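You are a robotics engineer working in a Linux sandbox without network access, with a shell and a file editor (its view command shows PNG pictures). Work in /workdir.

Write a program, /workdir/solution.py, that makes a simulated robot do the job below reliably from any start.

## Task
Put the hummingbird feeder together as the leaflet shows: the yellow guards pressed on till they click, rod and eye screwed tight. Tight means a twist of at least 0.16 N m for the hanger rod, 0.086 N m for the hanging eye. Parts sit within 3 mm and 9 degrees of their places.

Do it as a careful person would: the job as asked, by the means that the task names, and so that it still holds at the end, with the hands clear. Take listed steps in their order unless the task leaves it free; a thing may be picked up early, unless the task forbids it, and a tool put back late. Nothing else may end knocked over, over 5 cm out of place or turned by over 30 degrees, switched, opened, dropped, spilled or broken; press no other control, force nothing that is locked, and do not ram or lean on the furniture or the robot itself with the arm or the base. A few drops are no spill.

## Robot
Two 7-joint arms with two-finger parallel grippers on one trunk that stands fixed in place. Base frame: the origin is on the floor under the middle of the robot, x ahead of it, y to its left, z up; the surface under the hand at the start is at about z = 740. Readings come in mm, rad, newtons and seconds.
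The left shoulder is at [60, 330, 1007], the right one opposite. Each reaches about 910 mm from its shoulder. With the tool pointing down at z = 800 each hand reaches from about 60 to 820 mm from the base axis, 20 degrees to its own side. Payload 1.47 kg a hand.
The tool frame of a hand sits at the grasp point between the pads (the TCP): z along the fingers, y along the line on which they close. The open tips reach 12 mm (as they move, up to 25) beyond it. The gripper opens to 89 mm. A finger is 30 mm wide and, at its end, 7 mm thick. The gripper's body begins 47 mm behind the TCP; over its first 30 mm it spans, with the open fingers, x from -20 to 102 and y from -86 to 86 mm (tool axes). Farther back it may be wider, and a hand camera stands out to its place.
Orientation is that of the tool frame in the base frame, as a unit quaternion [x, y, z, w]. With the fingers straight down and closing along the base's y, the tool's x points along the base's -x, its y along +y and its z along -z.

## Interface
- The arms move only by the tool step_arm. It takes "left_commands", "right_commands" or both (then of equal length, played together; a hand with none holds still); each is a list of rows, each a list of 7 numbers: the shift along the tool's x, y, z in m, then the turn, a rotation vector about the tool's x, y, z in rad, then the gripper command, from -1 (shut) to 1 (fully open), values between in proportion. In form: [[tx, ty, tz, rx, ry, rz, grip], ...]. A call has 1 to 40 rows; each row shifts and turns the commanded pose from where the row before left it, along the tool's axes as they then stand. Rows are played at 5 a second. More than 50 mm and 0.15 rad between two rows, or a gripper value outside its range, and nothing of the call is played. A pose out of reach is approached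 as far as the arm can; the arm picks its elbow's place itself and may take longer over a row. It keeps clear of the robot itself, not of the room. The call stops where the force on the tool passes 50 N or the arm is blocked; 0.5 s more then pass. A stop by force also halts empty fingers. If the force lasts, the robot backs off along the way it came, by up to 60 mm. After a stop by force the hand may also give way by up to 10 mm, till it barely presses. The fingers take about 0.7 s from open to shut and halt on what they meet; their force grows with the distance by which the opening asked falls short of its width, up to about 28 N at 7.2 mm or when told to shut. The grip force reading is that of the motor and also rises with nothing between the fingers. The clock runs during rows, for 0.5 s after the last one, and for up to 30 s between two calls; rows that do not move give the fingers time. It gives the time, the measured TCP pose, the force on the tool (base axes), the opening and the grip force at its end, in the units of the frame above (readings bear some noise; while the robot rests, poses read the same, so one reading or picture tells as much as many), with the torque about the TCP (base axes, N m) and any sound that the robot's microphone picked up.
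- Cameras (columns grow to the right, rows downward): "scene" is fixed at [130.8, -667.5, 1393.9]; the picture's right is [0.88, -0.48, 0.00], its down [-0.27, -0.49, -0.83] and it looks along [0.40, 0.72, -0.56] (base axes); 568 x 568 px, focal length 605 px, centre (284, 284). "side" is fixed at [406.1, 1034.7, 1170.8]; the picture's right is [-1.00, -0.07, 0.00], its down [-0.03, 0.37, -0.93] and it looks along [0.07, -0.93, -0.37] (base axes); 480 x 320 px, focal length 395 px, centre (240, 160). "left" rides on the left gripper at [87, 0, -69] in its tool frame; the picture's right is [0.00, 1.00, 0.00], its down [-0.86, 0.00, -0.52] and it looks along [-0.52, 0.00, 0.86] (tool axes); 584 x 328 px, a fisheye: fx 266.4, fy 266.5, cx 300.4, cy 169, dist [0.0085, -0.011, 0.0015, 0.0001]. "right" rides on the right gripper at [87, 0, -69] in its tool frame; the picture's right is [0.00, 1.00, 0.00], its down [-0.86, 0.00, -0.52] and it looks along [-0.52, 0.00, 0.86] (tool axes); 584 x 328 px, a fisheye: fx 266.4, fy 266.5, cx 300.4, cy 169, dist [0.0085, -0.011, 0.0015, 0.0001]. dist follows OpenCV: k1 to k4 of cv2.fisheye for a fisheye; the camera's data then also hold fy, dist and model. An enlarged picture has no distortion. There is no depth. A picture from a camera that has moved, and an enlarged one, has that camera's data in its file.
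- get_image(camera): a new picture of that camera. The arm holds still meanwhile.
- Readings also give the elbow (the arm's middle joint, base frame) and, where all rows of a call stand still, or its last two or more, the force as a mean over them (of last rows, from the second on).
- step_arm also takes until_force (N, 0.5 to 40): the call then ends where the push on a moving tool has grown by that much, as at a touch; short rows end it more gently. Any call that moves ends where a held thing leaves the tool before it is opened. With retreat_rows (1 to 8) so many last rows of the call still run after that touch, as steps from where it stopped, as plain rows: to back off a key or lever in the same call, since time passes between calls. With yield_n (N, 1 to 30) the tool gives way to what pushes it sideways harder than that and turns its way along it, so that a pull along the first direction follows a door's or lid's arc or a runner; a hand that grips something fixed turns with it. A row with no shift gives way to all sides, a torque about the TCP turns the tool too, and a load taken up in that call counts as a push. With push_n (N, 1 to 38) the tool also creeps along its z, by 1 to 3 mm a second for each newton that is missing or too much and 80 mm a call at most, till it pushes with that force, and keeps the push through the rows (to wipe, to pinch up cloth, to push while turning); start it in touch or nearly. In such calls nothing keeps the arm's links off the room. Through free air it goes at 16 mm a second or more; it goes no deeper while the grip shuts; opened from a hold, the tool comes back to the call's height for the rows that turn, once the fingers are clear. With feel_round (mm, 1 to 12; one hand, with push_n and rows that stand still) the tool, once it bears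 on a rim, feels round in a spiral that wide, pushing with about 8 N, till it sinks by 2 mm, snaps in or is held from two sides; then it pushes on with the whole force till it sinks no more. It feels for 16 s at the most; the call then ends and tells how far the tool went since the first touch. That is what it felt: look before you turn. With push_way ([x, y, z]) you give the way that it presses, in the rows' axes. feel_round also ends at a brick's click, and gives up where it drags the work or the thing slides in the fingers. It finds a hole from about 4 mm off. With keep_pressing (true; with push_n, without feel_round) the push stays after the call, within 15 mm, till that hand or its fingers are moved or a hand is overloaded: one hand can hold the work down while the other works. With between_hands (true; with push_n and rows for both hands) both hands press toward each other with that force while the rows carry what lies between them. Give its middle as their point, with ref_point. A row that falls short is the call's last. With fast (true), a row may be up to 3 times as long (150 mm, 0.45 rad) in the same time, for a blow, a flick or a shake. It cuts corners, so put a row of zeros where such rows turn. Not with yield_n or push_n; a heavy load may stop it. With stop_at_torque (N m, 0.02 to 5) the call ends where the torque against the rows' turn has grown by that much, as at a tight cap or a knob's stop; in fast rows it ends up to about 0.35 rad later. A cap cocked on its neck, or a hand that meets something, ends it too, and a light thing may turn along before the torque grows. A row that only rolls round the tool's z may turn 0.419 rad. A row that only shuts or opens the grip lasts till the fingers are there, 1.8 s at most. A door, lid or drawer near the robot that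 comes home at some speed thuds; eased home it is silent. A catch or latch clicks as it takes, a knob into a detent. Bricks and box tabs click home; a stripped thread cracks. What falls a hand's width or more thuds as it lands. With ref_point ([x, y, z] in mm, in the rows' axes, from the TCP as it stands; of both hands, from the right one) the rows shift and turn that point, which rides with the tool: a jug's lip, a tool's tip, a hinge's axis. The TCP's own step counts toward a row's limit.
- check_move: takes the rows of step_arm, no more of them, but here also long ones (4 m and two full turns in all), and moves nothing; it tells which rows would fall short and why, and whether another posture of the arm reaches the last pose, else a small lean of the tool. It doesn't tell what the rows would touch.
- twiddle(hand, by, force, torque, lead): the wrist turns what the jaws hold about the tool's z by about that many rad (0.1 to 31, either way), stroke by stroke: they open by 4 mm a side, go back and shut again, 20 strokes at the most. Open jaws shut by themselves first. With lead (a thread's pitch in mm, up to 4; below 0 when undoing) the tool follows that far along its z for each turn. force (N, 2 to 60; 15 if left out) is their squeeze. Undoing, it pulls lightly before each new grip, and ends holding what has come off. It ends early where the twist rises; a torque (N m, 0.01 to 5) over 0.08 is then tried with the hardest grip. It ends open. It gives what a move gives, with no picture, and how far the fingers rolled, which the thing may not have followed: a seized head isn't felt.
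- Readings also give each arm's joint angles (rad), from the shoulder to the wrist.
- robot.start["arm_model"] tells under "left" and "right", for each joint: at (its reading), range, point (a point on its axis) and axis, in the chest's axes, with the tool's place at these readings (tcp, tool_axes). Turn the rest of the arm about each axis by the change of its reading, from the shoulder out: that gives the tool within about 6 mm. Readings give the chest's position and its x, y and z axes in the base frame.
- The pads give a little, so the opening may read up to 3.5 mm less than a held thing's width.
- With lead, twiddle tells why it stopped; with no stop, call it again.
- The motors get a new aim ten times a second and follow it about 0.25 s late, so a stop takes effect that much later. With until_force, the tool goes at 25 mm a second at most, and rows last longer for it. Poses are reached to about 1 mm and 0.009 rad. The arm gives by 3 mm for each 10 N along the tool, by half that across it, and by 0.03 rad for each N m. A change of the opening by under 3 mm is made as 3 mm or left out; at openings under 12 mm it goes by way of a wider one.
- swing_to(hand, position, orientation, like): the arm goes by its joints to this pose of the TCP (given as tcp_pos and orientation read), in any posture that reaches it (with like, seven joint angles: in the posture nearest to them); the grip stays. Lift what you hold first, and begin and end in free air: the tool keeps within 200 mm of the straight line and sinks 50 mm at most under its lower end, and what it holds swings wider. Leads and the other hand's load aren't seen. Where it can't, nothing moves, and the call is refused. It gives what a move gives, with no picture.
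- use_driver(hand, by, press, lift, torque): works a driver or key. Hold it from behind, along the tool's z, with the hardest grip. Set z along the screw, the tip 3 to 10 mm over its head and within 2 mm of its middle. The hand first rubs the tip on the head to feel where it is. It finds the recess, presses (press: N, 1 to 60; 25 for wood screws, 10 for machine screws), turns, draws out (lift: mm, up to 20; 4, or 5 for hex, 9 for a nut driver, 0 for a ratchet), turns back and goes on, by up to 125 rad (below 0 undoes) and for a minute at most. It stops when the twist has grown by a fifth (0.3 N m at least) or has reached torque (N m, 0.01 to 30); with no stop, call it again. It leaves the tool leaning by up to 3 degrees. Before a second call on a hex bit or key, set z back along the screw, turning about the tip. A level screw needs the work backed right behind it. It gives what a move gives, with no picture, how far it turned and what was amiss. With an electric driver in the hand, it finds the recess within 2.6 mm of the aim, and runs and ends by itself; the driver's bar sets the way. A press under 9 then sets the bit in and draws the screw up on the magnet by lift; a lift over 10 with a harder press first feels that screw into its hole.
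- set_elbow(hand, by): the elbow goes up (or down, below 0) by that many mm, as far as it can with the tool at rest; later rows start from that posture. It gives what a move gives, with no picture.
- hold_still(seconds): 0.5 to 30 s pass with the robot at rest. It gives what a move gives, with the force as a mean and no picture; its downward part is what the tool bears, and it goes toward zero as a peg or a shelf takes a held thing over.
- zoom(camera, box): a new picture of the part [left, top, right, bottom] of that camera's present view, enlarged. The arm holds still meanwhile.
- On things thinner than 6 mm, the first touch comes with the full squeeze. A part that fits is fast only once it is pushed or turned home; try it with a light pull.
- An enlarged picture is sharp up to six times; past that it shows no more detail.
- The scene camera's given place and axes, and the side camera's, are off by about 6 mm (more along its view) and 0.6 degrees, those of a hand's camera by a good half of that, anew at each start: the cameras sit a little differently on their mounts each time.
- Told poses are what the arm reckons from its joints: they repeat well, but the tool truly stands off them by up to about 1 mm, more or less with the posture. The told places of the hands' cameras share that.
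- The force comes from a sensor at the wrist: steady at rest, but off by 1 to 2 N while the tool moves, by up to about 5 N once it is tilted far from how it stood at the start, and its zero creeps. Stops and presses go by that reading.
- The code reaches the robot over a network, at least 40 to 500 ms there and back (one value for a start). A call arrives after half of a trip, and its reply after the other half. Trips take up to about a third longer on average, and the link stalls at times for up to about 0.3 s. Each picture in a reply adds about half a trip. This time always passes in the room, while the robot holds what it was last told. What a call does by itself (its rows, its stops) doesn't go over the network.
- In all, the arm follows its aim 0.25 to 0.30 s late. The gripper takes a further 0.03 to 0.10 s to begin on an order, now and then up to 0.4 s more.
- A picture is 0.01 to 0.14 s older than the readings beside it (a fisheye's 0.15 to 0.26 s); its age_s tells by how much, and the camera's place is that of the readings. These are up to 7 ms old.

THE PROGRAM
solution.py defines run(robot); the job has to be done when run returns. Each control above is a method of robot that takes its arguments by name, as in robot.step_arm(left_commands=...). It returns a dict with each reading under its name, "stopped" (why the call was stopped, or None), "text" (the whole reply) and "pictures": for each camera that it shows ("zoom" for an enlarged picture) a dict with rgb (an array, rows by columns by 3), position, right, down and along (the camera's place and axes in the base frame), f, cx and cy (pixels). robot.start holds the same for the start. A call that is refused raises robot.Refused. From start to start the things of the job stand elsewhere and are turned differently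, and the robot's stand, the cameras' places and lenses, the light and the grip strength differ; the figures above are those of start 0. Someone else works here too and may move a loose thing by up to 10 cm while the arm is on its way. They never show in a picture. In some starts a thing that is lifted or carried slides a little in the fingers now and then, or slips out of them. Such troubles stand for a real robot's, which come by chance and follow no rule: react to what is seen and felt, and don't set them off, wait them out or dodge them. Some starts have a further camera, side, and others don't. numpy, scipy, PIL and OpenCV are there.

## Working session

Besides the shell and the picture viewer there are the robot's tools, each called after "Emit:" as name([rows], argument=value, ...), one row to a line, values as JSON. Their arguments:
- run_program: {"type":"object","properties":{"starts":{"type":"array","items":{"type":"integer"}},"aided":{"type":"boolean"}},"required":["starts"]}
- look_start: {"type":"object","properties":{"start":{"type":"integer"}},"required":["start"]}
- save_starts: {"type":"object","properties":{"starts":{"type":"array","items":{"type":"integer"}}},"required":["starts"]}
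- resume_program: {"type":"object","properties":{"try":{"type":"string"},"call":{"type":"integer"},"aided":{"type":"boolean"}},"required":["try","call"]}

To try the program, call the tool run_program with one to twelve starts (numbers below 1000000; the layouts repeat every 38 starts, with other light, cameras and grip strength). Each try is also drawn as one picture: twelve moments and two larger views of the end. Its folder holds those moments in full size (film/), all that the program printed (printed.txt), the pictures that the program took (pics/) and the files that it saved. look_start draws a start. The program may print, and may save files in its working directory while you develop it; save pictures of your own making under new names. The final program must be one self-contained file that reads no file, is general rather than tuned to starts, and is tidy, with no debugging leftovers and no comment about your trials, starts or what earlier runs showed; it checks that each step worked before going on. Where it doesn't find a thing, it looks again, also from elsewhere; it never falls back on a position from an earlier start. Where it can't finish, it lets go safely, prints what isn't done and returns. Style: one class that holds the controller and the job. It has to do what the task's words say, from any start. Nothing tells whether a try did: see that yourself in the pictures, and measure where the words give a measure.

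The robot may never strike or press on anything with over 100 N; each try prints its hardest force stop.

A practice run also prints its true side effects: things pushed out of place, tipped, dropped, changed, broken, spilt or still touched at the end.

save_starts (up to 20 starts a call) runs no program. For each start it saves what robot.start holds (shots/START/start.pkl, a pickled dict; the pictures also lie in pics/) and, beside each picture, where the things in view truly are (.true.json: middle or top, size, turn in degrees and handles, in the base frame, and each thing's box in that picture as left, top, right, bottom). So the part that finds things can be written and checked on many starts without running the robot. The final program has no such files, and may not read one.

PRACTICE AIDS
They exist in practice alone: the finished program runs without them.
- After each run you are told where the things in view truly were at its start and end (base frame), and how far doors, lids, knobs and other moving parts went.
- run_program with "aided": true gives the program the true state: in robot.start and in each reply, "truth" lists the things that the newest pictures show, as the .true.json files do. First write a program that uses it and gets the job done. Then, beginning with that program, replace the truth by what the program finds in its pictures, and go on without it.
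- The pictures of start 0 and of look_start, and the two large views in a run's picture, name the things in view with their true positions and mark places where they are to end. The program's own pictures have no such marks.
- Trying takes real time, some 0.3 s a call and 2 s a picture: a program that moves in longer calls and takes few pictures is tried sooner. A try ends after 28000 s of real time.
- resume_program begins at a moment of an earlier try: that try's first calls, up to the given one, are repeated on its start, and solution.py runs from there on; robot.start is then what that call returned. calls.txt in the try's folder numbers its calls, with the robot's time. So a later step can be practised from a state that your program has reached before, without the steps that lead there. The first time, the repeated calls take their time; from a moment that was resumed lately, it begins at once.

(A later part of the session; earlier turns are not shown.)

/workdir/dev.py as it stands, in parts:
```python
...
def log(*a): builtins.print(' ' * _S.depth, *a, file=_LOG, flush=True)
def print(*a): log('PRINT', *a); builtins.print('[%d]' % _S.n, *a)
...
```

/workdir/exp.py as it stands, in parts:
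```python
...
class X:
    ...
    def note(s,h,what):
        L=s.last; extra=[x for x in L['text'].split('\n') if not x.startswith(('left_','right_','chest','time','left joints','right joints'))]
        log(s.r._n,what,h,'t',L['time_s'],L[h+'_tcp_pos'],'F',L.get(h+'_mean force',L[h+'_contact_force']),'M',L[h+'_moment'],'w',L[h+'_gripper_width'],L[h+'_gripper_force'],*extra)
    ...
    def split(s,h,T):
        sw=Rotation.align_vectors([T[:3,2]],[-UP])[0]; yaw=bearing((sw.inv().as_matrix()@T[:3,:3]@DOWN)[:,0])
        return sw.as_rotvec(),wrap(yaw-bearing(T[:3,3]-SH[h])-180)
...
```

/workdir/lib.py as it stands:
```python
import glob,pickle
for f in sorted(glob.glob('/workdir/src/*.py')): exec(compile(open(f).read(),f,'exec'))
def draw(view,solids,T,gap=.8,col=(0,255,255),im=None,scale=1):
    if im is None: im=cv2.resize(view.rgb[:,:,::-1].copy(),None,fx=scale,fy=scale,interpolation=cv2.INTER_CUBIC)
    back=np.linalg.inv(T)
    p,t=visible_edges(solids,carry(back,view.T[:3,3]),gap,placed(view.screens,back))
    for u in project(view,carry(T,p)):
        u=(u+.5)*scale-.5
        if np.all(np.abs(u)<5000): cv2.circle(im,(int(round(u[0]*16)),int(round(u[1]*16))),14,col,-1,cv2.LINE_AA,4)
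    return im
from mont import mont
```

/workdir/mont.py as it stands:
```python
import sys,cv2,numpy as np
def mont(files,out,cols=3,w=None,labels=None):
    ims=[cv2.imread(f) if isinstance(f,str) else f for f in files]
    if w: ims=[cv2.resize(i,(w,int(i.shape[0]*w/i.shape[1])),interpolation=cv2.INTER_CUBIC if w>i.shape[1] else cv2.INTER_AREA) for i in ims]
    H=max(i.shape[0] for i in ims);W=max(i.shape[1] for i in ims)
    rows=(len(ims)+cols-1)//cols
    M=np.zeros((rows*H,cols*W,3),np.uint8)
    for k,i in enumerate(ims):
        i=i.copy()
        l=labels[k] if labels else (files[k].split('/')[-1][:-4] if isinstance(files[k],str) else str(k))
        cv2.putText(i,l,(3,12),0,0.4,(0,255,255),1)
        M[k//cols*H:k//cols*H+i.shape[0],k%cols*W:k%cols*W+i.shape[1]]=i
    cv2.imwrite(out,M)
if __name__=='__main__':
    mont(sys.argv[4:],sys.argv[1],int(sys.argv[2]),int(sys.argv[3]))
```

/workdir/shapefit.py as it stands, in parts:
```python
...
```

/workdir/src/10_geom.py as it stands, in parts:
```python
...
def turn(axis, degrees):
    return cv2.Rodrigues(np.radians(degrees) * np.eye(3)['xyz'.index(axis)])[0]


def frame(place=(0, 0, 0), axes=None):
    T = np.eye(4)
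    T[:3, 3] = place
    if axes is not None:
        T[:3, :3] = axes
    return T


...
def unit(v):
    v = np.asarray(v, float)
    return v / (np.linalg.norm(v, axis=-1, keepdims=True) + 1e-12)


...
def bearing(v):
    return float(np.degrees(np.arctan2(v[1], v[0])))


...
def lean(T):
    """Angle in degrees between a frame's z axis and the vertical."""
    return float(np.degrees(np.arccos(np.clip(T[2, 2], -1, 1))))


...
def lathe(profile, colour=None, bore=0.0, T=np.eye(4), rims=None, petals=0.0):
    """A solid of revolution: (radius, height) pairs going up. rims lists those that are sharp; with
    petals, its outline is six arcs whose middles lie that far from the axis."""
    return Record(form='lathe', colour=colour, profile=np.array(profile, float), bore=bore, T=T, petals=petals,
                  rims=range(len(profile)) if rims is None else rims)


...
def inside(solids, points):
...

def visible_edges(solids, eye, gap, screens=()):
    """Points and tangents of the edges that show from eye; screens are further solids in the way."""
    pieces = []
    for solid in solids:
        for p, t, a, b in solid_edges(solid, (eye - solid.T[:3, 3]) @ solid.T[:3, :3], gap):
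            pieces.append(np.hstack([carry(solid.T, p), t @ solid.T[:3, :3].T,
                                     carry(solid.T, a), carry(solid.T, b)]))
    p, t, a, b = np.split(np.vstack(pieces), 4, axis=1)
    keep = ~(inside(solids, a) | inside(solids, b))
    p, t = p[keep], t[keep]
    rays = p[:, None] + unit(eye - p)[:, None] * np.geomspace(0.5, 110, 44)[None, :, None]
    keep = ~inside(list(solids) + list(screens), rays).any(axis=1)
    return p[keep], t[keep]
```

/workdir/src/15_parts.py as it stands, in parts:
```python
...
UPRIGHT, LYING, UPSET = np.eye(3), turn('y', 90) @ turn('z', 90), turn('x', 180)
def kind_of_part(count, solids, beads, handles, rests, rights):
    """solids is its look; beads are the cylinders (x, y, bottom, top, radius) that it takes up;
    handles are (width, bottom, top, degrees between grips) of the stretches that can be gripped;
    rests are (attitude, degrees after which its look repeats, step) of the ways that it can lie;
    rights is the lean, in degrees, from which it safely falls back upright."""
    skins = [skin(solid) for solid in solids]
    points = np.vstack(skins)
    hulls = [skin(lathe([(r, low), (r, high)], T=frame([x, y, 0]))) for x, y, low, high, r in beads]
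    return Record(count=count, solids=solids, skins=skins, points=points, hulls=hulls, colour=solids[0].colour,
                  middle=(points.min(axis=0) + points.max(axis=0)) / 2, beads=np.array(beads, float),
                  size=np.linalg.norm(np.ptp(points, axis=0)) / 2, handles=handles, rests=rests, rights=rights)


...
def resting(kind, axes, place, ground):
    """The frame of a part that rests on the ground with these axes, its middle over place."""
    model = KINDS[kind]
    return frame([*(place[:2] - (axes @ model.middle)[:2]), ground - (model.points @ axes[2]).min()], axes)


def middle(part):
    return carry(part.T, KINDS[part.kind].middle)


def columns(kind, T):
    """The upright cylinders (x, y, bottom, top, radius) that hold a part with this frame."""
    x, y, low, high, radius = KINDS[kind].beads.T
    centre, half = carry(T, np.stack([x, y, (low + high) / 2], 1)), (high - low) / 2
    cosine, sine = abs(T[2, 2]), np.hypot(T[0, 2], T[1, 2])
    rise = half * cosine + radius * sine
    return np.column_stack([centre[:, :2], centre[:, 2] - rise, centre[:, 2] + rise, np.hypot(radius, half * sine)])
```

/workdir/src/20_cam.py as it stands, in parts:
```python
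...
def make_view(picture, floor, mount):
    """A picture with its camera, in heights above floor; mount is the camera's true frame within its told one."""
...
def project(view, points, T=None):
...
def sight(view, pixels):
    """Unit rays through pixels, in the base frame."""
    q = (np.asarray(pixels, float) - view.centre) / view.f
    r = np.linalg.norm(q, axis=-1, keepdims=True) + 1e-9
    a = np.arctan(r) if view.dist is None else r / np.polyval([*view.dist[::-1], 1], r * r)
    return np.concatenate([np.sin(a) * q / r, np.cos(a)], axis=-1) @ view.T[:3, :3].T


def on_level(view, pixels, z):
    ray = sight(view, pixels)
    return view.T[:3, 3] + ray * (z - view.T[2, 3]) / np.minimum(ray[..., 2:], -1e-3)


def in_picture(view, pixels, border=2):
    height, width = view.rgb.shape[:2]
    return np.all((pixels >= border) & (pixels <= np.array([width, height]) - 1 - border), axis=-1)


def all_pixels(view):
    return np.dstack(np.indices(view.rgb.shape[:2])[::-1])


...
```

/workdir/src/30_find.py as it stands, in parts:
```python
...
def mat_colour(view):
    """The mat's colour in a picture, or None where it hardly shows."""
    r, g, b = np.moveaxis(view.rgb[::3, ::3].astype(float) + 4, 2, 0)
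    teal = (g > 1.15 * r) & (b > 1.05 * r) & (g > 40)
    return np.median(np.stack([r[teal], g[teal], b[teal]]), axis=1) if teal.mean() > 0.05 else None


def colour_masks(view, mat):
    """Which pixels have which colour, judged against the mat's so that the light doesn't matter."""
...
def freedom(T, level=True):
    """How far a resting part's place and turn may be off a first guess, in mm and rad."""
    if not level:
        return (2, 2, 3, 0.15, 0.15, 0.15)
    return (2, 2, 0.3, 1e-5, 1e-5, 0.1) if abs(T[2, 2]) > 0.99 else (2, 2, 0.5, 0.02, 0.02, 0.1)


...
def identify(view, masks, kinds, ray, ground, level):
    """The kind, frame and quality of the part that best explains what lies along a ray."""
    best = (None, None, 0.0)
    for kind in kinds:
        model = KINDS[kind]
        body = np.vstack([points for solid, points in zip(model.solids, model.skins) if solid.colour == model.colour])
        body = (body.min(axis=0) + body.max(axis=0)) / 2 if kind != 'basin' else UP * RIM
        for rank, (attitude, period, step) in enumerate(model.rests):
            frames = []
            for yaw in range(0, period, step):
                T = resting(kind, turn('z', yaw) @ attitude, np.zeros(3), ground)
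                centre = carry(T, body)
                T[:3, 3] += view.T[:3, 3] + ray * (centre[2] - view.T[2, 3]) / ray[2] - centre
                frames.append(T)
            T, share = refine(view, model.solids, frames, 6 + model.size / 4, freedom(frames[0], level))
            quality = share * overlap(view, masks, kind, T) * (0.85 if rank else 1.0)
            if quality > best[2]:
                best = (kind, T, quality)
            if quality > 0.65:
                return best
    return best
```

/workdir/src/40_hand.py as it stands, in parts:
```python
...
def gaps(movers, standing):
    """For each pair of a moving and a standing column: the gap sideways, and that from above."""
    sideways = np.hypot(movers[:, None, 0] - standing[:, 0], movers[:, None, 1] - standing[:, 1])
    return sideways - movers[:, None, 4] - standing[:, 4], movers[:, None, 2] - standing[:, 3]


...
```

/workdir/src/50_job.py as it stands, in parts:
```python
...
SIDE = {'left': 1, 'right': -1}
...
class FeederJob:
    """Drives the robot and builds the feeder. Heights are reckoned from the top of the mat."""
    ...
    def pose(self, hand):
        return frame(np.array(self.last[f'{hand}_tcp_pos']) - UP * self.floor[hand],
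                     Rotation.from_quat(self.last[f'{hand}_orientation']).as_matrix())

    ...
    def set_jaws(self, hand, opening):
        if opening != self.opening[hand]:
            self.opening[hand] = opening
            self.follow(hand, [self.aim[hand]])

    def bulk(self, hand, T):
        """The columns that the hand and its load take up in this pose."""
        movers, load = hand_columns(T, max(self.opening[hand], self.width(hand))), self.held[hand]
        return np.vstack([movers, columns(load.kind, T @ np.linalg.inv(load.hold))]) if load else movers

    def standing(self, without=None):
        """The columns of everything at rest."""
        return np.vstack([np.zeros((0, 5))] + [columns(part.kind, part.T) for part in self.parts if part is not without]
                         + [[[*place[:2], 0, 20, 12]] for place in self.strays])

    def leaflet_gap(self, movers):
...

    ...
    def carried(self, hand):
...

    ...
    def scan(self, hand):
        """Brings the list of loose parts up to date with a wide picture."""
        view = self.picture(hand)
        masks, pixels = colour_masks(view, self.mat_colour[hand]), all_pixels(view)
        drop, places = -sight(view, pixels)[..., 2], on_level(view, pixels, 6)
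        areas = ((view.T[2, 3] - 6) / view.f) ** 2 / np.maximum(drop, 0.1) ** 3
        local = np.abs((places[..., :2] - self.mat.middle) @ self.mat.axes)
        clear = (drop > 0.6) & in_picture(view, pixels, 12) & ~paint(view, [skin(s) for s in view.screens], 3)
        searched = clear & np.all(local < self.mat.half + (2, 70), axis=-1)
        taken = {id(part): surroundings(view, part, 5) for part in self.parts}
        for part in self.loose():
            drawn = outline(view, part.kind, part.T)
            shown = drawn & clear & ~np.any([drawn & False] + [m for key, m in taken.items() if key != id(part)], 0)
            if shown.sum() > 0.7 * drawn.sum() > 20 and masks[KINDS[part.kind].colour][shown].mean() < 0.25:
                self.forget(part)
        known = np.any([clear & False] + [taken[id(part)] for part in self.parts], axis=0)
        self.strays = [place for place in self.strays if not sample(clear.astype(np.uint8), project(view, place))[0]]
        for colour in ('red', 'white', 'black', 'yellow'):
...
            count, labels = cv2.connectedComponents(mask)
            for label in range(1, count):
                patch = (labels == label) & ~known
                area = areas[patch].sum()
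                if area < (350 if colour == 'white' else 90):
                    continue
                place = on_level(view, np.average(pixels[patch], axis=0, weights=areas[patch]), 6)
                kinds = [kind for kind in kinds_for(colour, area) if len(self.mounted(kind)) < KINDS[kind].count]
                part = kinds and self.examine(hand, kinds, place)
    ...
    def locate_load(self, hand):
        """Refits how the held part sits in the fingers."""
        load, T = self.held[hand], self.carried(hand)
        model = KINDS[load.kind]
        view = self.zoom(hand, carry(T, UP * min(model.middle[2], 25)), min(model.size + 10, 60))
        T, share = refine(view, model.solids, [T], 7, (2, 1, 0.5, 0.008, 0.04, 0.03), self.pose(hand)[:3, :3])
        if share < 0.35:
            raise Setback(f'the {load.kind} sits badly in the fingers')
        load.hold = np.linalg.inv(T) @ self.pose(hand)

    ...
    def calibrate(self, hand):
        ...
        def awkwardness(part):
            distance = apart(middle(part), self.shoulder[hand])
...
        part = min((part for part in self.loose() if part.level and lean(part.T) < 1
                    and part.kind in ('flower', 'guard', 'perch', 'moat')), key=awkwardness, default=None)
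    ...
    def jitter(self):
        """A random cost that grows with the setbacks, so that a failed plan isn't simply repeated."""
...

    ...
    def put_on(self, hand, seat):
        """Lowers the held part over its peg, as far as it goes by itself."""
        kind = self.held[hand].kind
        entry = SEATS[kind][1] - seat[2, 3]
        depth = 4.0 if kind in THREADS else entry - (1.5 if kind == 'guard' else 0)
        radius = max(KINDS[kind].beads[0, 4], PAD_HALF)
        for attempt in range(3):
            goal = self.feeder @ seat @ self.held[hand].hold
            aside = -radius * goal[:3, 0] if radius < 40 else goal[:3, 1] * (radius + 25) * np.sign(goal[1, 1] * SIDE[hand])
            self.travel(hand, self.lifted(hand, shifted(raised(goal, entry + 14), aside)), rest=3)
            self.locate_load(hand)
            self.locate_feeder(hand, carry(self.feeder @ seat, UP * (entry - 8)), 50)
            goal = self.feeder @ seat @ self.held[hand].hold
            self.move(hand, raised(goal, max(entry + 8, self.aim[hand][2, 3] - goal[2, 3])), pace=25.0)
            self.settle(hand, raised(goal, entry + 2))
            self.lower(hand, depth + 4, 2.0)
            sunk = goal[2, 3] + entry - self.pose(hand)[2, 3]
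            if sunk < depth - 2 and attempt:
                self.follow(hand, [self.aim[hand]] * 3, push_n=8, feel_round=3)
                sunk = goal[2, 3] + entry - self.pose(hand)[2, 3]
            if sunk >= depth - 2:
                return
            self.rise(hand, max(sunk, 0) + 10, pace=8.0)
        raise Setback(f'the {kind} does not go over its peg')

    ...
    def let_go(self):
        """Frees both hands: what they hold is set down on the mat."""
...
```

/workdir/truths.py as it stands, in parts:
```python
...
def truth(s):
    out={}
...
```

View /workdir/v/a.png

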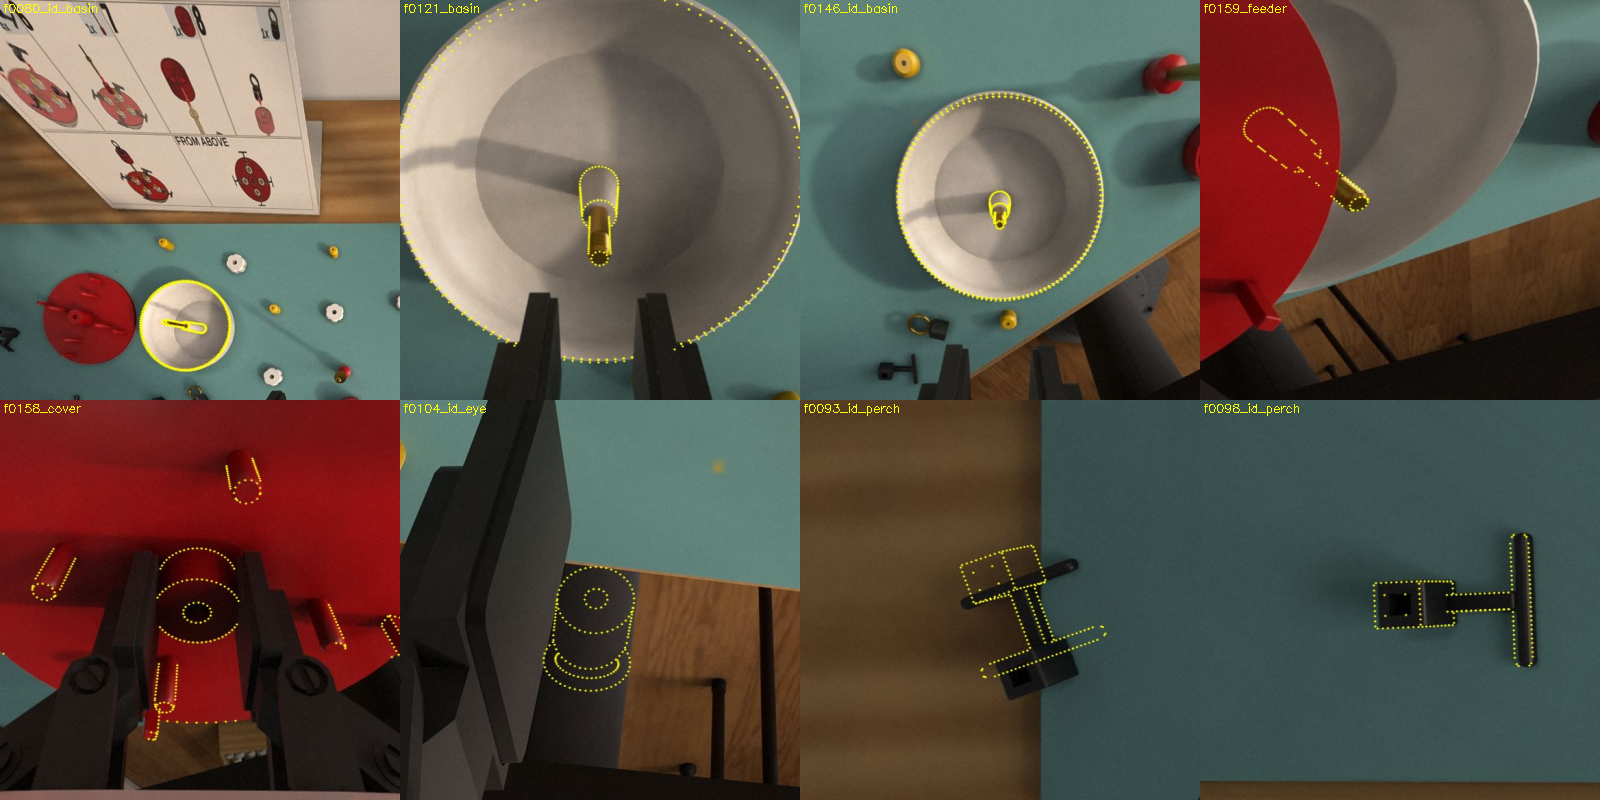

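```bash
cd /workdir; cat shapefit.py; ls runs/014_start0/pics | sed -n 9,20p; cat runs/014_start0/pics/*121_zoom.json | head -c 700; ls runs/014_start0/pics | tail -8
```

```text
from lib import *
np.set_printoptions(precision=2,suppress=True,linewidth=220)
def raw(solids,eye,gap):
    pieces=[]
    for solid in solids:
        for p,t,a,b in solid_edges(solid,(eye-solid.T[:3,3])@solid.T[:3,:3],gap):
            pieces.append(np.hstack([carry(solid.T,p),t@solid.T[:3,:3].T,carry(solid.T,a),carry(solid.T,b)]))
    return np.split(np.vstack(pieces),4,axis=1)
def shapefit(views,build,p0,T0,free=(1,1,.3,0,0,.2),pv=(.6,.6,.3),spans=(2,2,1.5,1.5,1,1,1,.7,.7,.5,.5,.4,.4,.4),gap=.6,ps=1.5,cal=0):
    names=list(p0); n=len(names); nv=len(views)
    x=np.zeros(n+6+3*nv+6); base=[v.T.copy() for v in views]; x[:n]=[p0[k] for k in names]; x0=x.copy()
    sp=np.r_[[ps]*n,np.array(free)*[3,3,1,1,1,1]+1e-7,list(pv)*nv,np.array([3,3,3,.01,.01,.01])*(cal+1e-7)]
    def pts(x,i):
        T=nudge(T0,x[n:n+6]); T[:3,3]+=x[n+6+3*i:n+9+3*i]
        views[i].T=base[i]@nudge(np.eye(4),x[-6:])
        S=build(**dict(zip(names,x[:n]))); eye=carry(np.linalg.inv(T),views[i].T[:3,3])
        return S,T,eye,raw(S,eye,gap)
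    for span in spans:
        H=np.eye(len(x)); g=-(x-x0)/sp; met=[]
        for i,v in enumerate(views):
            S,T,eye,(p,t,a,b)=pts(x,i)
            keep=~(inside(S,a)|inside(S,b)); rays=p[:,None]+unit(eye-p)[:,None]*np.geomspace(.5,110,44)[None,:,None]; keep&=~inside(S,rays).any(1)
            px,no=edge_normals(v,carry(T,p[keep]),t[keep]@T[:3,:3].T); sc=v.f/np.linalg.norm(carry(T,p.mean(0))-v.T[:3,3]); w=max(2,span*sc)
            off,st=nearest_edges(v,px,no,w); W=np.clip(st/.15,0,1)**2/(1+(off/(.4*w))**2)**2
            J=np.zeros((len(px),len(x)))
            for j in list(range(n+6))+list(range(n+6+3*i,n+9+3*i))+(list(range(len(x)-6,len(x))) if cal else []):
                for sg in (1,-1):
                    y=x.copy(); y[j]+=sg*1e-4*sp[j]; _,T2,_,(p2,*_)=pts(y,i)
                    if len(p2)==len(p): J[:,j]=((project(v,carry(T2,p2[keep]))-px)*no).sum(1)/(sg*1e-4*sc); break
            H+=J.T@(J*W[:,None]); g+=J.T@(W*off/sc); met.append(np.mean(((abs(off)<max(1,.2*sc))&(st>.035))[in_picture(v,px)]))
        x=x+sp*np.linalg.solve(H,g)
    P=dict(zip(names,np.round(x[:n],2).tolist())); T=nudge(T0,x[n:n+6])
    print(P,'at',T[:3,3],'yaw',round(bearing(T[:3,0]),1),'lean',round(lean(T),1),'met',np.array(met),'\n  per view',np.round(x[n+6:-6].reshape(-1,3),2).tolist())
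    o=[draw(v,*pts(x,i)[:2]) for i,v in enumerate(views)]
    if cal: M=np.linalg.inv(views[0].told)@views[0].T; print('  mount',M[:3,3],np.degrees(Rotation.from_matrix(M[:3,:3]).as_rotvec())); shapefit.M=M
    return o
007_left.json
007_left.png
010_right.json
010_right.png
013_right.json
013_right.png
014_zoom.json
014_zoom.png
015_zoom.json
015_zoom.png
016_zoom.json
016_zoom.png
195_zoom.json
195_zoom.png
196_zoom.json
196_zoom.png
204_zoom.json
204_zoom.png
205_zoom.json
205_zoom.pngcat: 'runs/014_start0/pics/*121_zoom.json': No such file or directory
```

```bash
cd /workdir; cat >> lib.py <<'E'
import json,os,re
def run_views(run):
    """call number -> loader of the view (with final mounts), for a run folder"""
    d='/workdir/runs/'+run; st=pickle.load(open(sorted(glob.glob(d+'/state*.pkl'))[-1],'rb'))[1]
    calls=[int(l.split()[0]) for l in open(d+'/calls.txt') if l.split()[-1] in('zoom','get_image')]
    files=sorted((f for f in glob.glob(d+'/pics/*.json') if not os.path.basename(f).startswith('000') and '.true' not in f),key=lambda f:int(os.path.basename(f).split('_')[0]))
    hands={};h=None
    for l in open(d+'/log.txt'):
        m=re.match(r' *(\d+) ([LR]) t',l)
        if m: hands[int(m[1])]='left' if m[2]=='L' else 'right'
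    files=dict(zip(calls[::-1],files[::-1]))
    def get(n,hand=None):
        f=files[n]; p=json.load(open(f)); p['rgb']=cv2.imread(f[:-4]+'png')[:,:,::-1].copy(); p['position']=np.array(p['position'])
        hand=hand or hands[max(k for k in hands if k<n)]
        return make_view(p,st['floor'][hand],st['mount'][hand])
    return get
E
cat runs/014_start0/pics/205_zoom.json; cat > t6.py <<'E'
from shapefit import *
G=run_views('014_start0')
def basin(R,ri,H,rp0,zp,rp,hp,rs,Hs,c,rf,zf): return [lathe([(R,H-.2),(R,H)],bore=ri,rims=[1]),lathe([(rp0,zp),(rp,hp)]),lathe([(rs,hp),(rs,Hs-1.6),(rs-c,Hs)],rims=[2]),lathe([(rf,zf-.01),(rf,zf)],rims=[1])]
ims=shapefit([G(n) for n in(15,80,121,128,137)],basin,dict(R=82,ri=80,H=35,rp0=9,zp=3,rp=7,hp=35,rs=3.9,Hs=68,c=1.05,rf=54,zf=2),frame([615,76,0]),free=(1,1,0,0,0,0),spans=(4,4,3,3,2,2,1.5,1,1,1,.7,.7,.5,.5),gap=1,ps=3,pv=(1,1,.1))
mont([ims[2],ims[4],ims[3]],'v/a.png',3,584)
E
python3 t6.py
```

```text
{"position": [609.5, -101.3, 953.4], "right": [-0.4828, -0.8757, -0.0108], "down": [-0.7653, 0.4159, 0.4913], "along": [-0.4257, 0.2455, -0.871], "f": 648.4, "cx": 282.0, "cy": 330.9, "age_s": 0.208}{'R': 79.98, 'ri': 80.01, 'H': 35.76, 'rp0': 7.75, 'zp': 1.84, 'rp': 5.34, 'hp': 37.53, 'rs': 2.94, 'Hs': 66.44, 'c': 0.7, 'rf': 56.1, 'zf': 3.19} at [615.62  74.92   0.  ] yaw -0.0 lean 0.0 met [0.78 0.78 0.46 0.47 0.26] 
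  per view [[-1.01, -1.73, -0.11], [-0.9, -1.37, -0.01], [0.56, 1.1, 0.06], [0.82, 1.12, 0.04], [0.6, 0.76, 0.03]]
```

View /workdir/v/a.png

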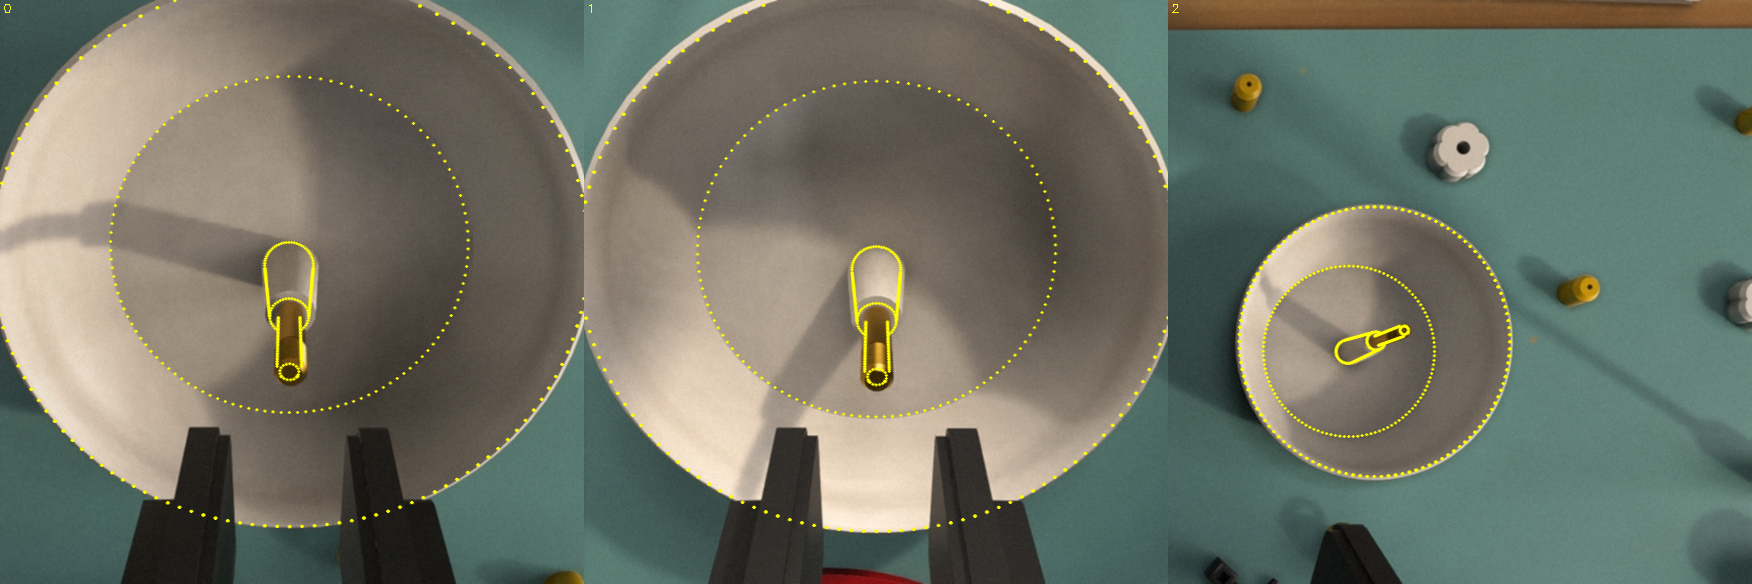

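```bash
cd /workdir; python3 - <<'E'
def sub(p,*pairs):
    p='/workdir/src/'+p; s=open(p).read()
    for a,b in zip(pairs[::2],pairs[1::2]):
        assert s.count(a)==1,(s.count(a),a)
        s=s.replace(a,b)
    open(p,'w').write(s)
open('/workdir/ed.py','w').write('''def sub(p,*pairs):
    p='/workdir/src/'+p if p[0].isdigit() else p; s=open(p).read()
    for a,b in zip(pairs[::2],pairs[1::2]):
        assert s.count(a)==1,(s.count(a),a)
        s=s.replace(a,b)
    open(p,'w').write(s)
''')
sub('15_parts.py',"points = np.vstack(skins)","points = np.vstack(skins + [np.zeros(3)])")
sub('10_geom.py','''    rays = p[:, None] + unit(eye - p)[:, None] * np.geomspace(0.5, 110, 44)[None, :, None]
    keep = ~inside(list(solids) + list(screens), rays).any(axis=1)
''','''    keep = ~hidden(list(solids) + list(screens), p, eye)
''','''def visible_edges(''','''def hidden(solids, points, eye):
    """Which points have a solid between them and the eye."""
    toward = unit(eye - points)
    hit = inside(solids, points[:, None] + toward[:, None] * np.geomspace(0.5, 110, 44)[None, :, None]).any(axis=1)
    for solid in solids:
        if solid.form == 'lathe':       # the samples above can pass through a thin plate
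            axis = solid.T[:3, 2]
            run = (solid.profile[:, 1].mean() - (points - solid.T[:3, 3]) @ axis) / (toward @ axis + 1e-9)
            hit |= (run > 3) & inside([solid], points + run[:, None] * toward)
    return hit


def visible_edges(''')
sub('30_find.py',"return (2, 2, 0.3, 1e-5, 1e-5, 0.1) if","return (2, 2, 0.05, 1e-5, 1e-5, 0.1) if","6 + model.size / 4","min(8 + model.size / 2, 45)")
sub('50_job.py',"local < self.mat.half + (2, 70)","local < self.mat.half + (-4, 70)",
'''            mask = cv2.morphologyEx((masks[colour] & searched).astype(np.uint8), cv2.MORPH_OPEN, np.ones((3, 3), np.uint8))
''','''            mask = (masks[colour] & searched).astype(np.uint8)
            mask = cv2.morphologyEx(mask, cv2.MORPH_CLOSE if colour == 'black' else cv2.MORPH_OPEN, np.ones((3, 3)))
''',
"goal[:3, 1] * (radius + 25) * np.sign","goal[:3, 1] * (radius + 40) * np.sign",
"UP * (entry - 8)), 50)","UP * (entry - 8)), max(radius, 50))",
"(2, 1, 0.5, 0.008, 0.04, 0.03)","(2, 1, 0.2, 0.008, 0.04, 0.03)",
'''            return abs(distance - 470) + max(0, -SIDE[hand] * middle(part)[1]) + 60 * self.jitter()
''','''            return (abs(distance - 470) + max(0, -SIDE[hand] * middle(part)[1]) + 60 * self.jitter()
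                    + 150 * (part.kind == 'guard'))
''')
E
cat > mock.py <<'E'
# kinematic dry run of the planner on the true layouts
from lib import *
from truths import truth
import sys,time,traceback
np.set_printoptions(precision=1,suppress=True,linewidth=200)
N={'feeder basin':'basin','feeder cover':'cover','port flower':'flower','bee guard':'guard','feeder perch':'perch','hanger rod':'rod','ant moat':'moat'}
class R:
    class Refused(Exception): pass
def matrect(s):
    st=pickle.load(open(f'shots/{s}/start.pkl','rb')); P=[]
    for h,p in st['pictures'].items():
        if h=='side': continue
        v=make_view(p,746,np.eye(4)); c=mat_colour(v)
        if c is None: continue
        m=cv2.morphologyEx((colour_masks(v,c)['mat']&(sight(v,all_pixels(v))[...,2]<-.4)).astype(np.uint8),cv2.MORPH_OPEN,np.ones((5,5)))
        _,l,t,_=cv2.connectedComponentsWithStats(m); P.append(on_level(v,all_pixels(v)[l==1+t[1:,4].argmax()],0)[:,:2])
    lo,hi=np.percentile(P[-1] if len(P)<2 else np.vstack(P),[.3,99.7],axis=0); return lo,hi
class M(FeederJob):
    def follow(s,h,poses,**k):
        for T in poses:
            d=np.linalg.inv(s.aim[h])@T; r=Rotation.from_matrix(d[:3,:3]).as_rotvec()
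            assert np.linalg.norm(d[:3,3])<=50 and np.linalg.norm(r)<=(.15 if np.hypot(*r[:2])>1e-4 else .419),(d,r)
            s.aim[h]=T
            w=T[:3,3]-247*T[:3,2]-s.shoulder[h]; a=w@T[:3,2]; s.maxs=max(s.maxs,np.hypot(a,np.linalg.norm(w-a*T[:3,2])-76))
            if s.mat is not None: s.minl=min(s.minl,s.leaflet_gap(s.bulk(h,T)))
        s.t+=len(poses)*.2+.7; s.n+=1; L=s.last=dict(s.last); L[h+'_tcp_pos']=T[:3,3]+[0,0,746]; L[h+'_orientation']=Rotation.from_matrix(T[:3,:3]).as_quat()
        if s.opening[h]: L[h+'_gripper_width']=s.opening[h]
        if s.turning: L[h+'_moment']=np.array(L[h+'_moment'])+[0,0,.02]
        if 'stop_at_torque' in k: s.k+=1; return s.k%9==0
        return False
    def close_on(s,h,p,w): s.set_jaws(h,0.); s.last[h+'_gripper_width']=w
    def press(s,h,f,until=None): s.heard='snap'; s.last[h+'_gripper_width']=0; s.t+=8
    def look_round(s): pass
    def touch_mat(s,h): pass
    def calibrate(s,h): pass
    def scan(s,h): pass
    def zoom(s,h,p,r):
        c=s.pose(h)@s.lens[h]; u=project(s.wide[h],p,c)
        if not in_picture(s.wide[h],u,10): s.note.append('OUT OF VIEW %s'%u)
        s.pics+=1; return None
    def locate(s,v,p,span): return p.T
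    def locate_feeder(s,h,p,r,**k): s.zoom(h,p,r)
    def locate_load(s,h): s.pics+=1
    def tighten(s,h,p): s.turning=1; FeederJob.tighten(s,h,p); s.turning=0
    def release(s,h,w):
        if s.held[h]: s.rel=s.carried(h)
        FeederJob.release(s,h,w)
    def examine(s,h,kinds,place):
        s.zoom(h,place,1); T=s.rel
        if lean(T)<40: T=frame([*T[:2,3],0],turn('z',bearing(T[:,0])))
        p=Record(kind=kinds[0],T=T,seat=None,level=True); s.parts.append(p); return p
    def set_down(s,p):
        T=p.part.T@p.grip.hold; s.note.append('%s(%.0f>%.0f c%.0f)'%(p.part.kind,np.degrees(np.arcsin(T[2,0])),np.degrees(np.arcsin(p.end[2,0])),p.cost)); return FeederJob.set_down(s,p)
    def recover(s): s.note.append('RECOVER'); s.let_go()
for s in map(int,sys.argv[1:]) if sys.argv[1:] else range(38):
    r=R(); r.start=pickle.load(open(f'shots/{s}/start.pkl','rb')); j=M(r); j.t=j.n=j.k=j.pics=j.turning=j.maxs=0; j.minl=99; j.note=[]; t0=time.time()
    lo,hi=matrect(s); hi[0]=min(hi[0],lo[0]+440); j.mat=Record(middle=(lo+hi)/2,half=(hi-lo)/2,axes=np.eye(2))
    for t in truth(s):
        k=N[t['name']]; A=turn('z',t['yaw']+(30 if k=='flower' else 0))@(LYING if t['tilt']>60 else turn('x',t['tilt']))
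        j.parts.append(Record(kind=k,T=resting(k,A,np.array(t['centre']),-6 if t['tilt'] else 0),seat=None,level=not t['tilt'] or t['tilt']>60))
    rng=np.random.default_rng(s)
    while 1:
        p=np.array([*rng.uniform(lo+30,hi-30),0]); T=resting('eye',turn('z',rng.uniform(0,360))@LYING,p,0)
        if gaps(columns('eye',T),j.standing())[0].min()>20 and p[1]<200: break
    j.parts.append(Record(kind='eye',T=T,seat=None,level=True))
    out=[]; print=lambda x:out.append(x)
    try: j.run()
    except Exception: out.append(traceback.format_exc()[-700:])
    del print
    print(s,'mat',lo.round(),hi.round(),'site',j.site[:2].round() if j.site is not None else None,'t%.0f n%d p%d cpu%.0f reach%.0f leaf%.0f'%(j.t,j.n,j.pics,time.time()-t0,j.maxs,j.minl),' '.join(j.note),[o for o in out if 'put together' not in o][:3] or '',flush=True)
E
python3 mock.py 0 1 23
```

```text
0 mat [ 402. -371.] [828. 512.] site None t3 n1 p0 cpu0 reach482 leaf99  ['~~~~~~~~~~^^^^^^\n  File "/workdir/src/50_job.py", line 197, in unwind\n    self.follow(hand, [swung(start, start[:3, 3], -part) for part in np.linspace(0, angle, 10)])\n    ~~~~~~~~~~~^^^^^^^^^^^^^^^^^^^^^^^^^^^^^^^^^^^^^^^^^^^^^^^^^^^^^^^^^^^^^^^^^^^^^^^^^^^^^^^^^\n  File "/workdir/mock.py", line 22, in follow\n    assert np.linalg.norm(d[:3,3])<=50 and np.linalg.norm(r)<=(.15 if np.hypot(*r[:2])>1e-4 else .419),(d,r)\n           ^^^^^^^^^^^^^^^^^^^^^^^^^^^^^^^^^^^^^^^^^^^^^^^^^^^^^^^^^^^^^^^^^^^^^^^^^^^^^^^^^^^^^^^^^^^\nAssertionError: (array([[ 1. , -0.3, -0. ,  0. ],\n       [ 0.3,  1. ,  0. ,  0. ],\n       [-0. , -0. ,  1. ,  0. ],\n       [ 0. ,  0. ,  0. ,  1. ]]), array([-0. ,  0. ,  0.3]))\n']
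1 mat [ 396. -406.] [833. 467.] site None t0 n0 p0 cpu0 reach435 leaf99  ['~~~~~~~~~~^^^^^^\n  File "/workdir/src/50_job.py", line 197, in unwind\n    self.follow(hand, [swung(start, start[:3, 3], -part) for part in np.linspace(0, angle, 10)])\n    ~~~~~~~~~~~^^^^^^^^^^^^^^^^^^^^^^^^^^^^^^^^^^^^^^^^^^^^^^^^^^^^^^^^^^^^^^^^^^^^^^^^^^^^^^^^^\n  File "/workdir/mock.py", line 22, in follow\n    assert np.linalg.norm(d[:3,3])<=50 and np.linalg.norm(r)<=(.15 if np.hypot(*r[:2])>1e-4 else .419),(d,r)\n           ^^^^^^^^^^^^^^^^^^^^^^^^^^^^^^^^^^^^^^^^^^^^^^^^^^^^^^^^^^^^^^^^^^^^^^^^^^^^^^^^^^^^^^^^^^^\nAssertionError: (array([[ 1. ,  0.3,  0. ,  0. ],\n       [-0.3,  1. ,  0. ,  0. ],\n       [ 0. , -0. ,  1. ,  0. ],\n       [ 0. ,  0. ,  0. ,  1. ]]), array([-0. , -0. , -0.3]))\n']
23 mat [ 450. -422.] [871. 462.] site None t3 n1 p0 cpu0 reach464 leaf99  ['~~~~~~~~~~^^^^^^\n  File "/workdir/src/50_job.py", line 197, in unwind\n    self.follow(hand, [swung(start, start[:3, 3], -part) for part in np.linspace(0, angle, 10)])\n    ~~~~~~~~~~~^^^^^^^^^^^^^^^^^^^^^^^^^^^^^^^^^^^^^^^^^^^^^^^^^^^^^^^^^^^^^^^^^^^^^^^^^^^^^^^^^\n  File "/workdir/mock.py", line 22, in follow\n    assert np.linalg.norm(d[:3,3])<=50 and np.linalg.norm(r)<=(.15 if np.hypot(*r[:2])>1e-4 else .419),(d,r)\n           ^^^^^^^^^^^^^^^^^^^^^^^^^^^^^^^^^^^^^^^^^^^^^^^^^^^^^^^^^^^^^^^^^^^^^^^^^^^^^^^^^^^^^^^^^^^\nAssertionError: (array([[ 1. , -0.3,  0. ,  0. ],\n       [ 0.3,  1. , -0. ,  0. ],\n       [ 0. ,  0. ,  1. , -0. ],\n       [ 0. ,  0. ,  0. ,  1. ]]), array([ 0. , -0. ,  0.3]))\n']
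```

```bash
cd /workdir && ls && wc -l src/*.py
```

```text
__pycache__
base.py
build.py
dev.py
e1.py
e2.py
e3.py
e4.py
e5.py
ed.py
exp.py
lib.py
mR.pkl
mR2.pkl
m_left.pkl
m_right.pkl
mk.sh
mock.py
mont.py
pics
runs
shapefit.py
shots
solution.py
src
src_old
start0
t1.py
t2.py
t3.py
t4.py
t5.py
t6.py
truths.py
v
    9 src/00_head.py
  197 src/10_geom.py
   96 src/15_parts.py
  159 src/20_cam.py
   97 src/30_find.py
  129 src/40_hand.py
  932 src/50_job.py
 1619 total
```

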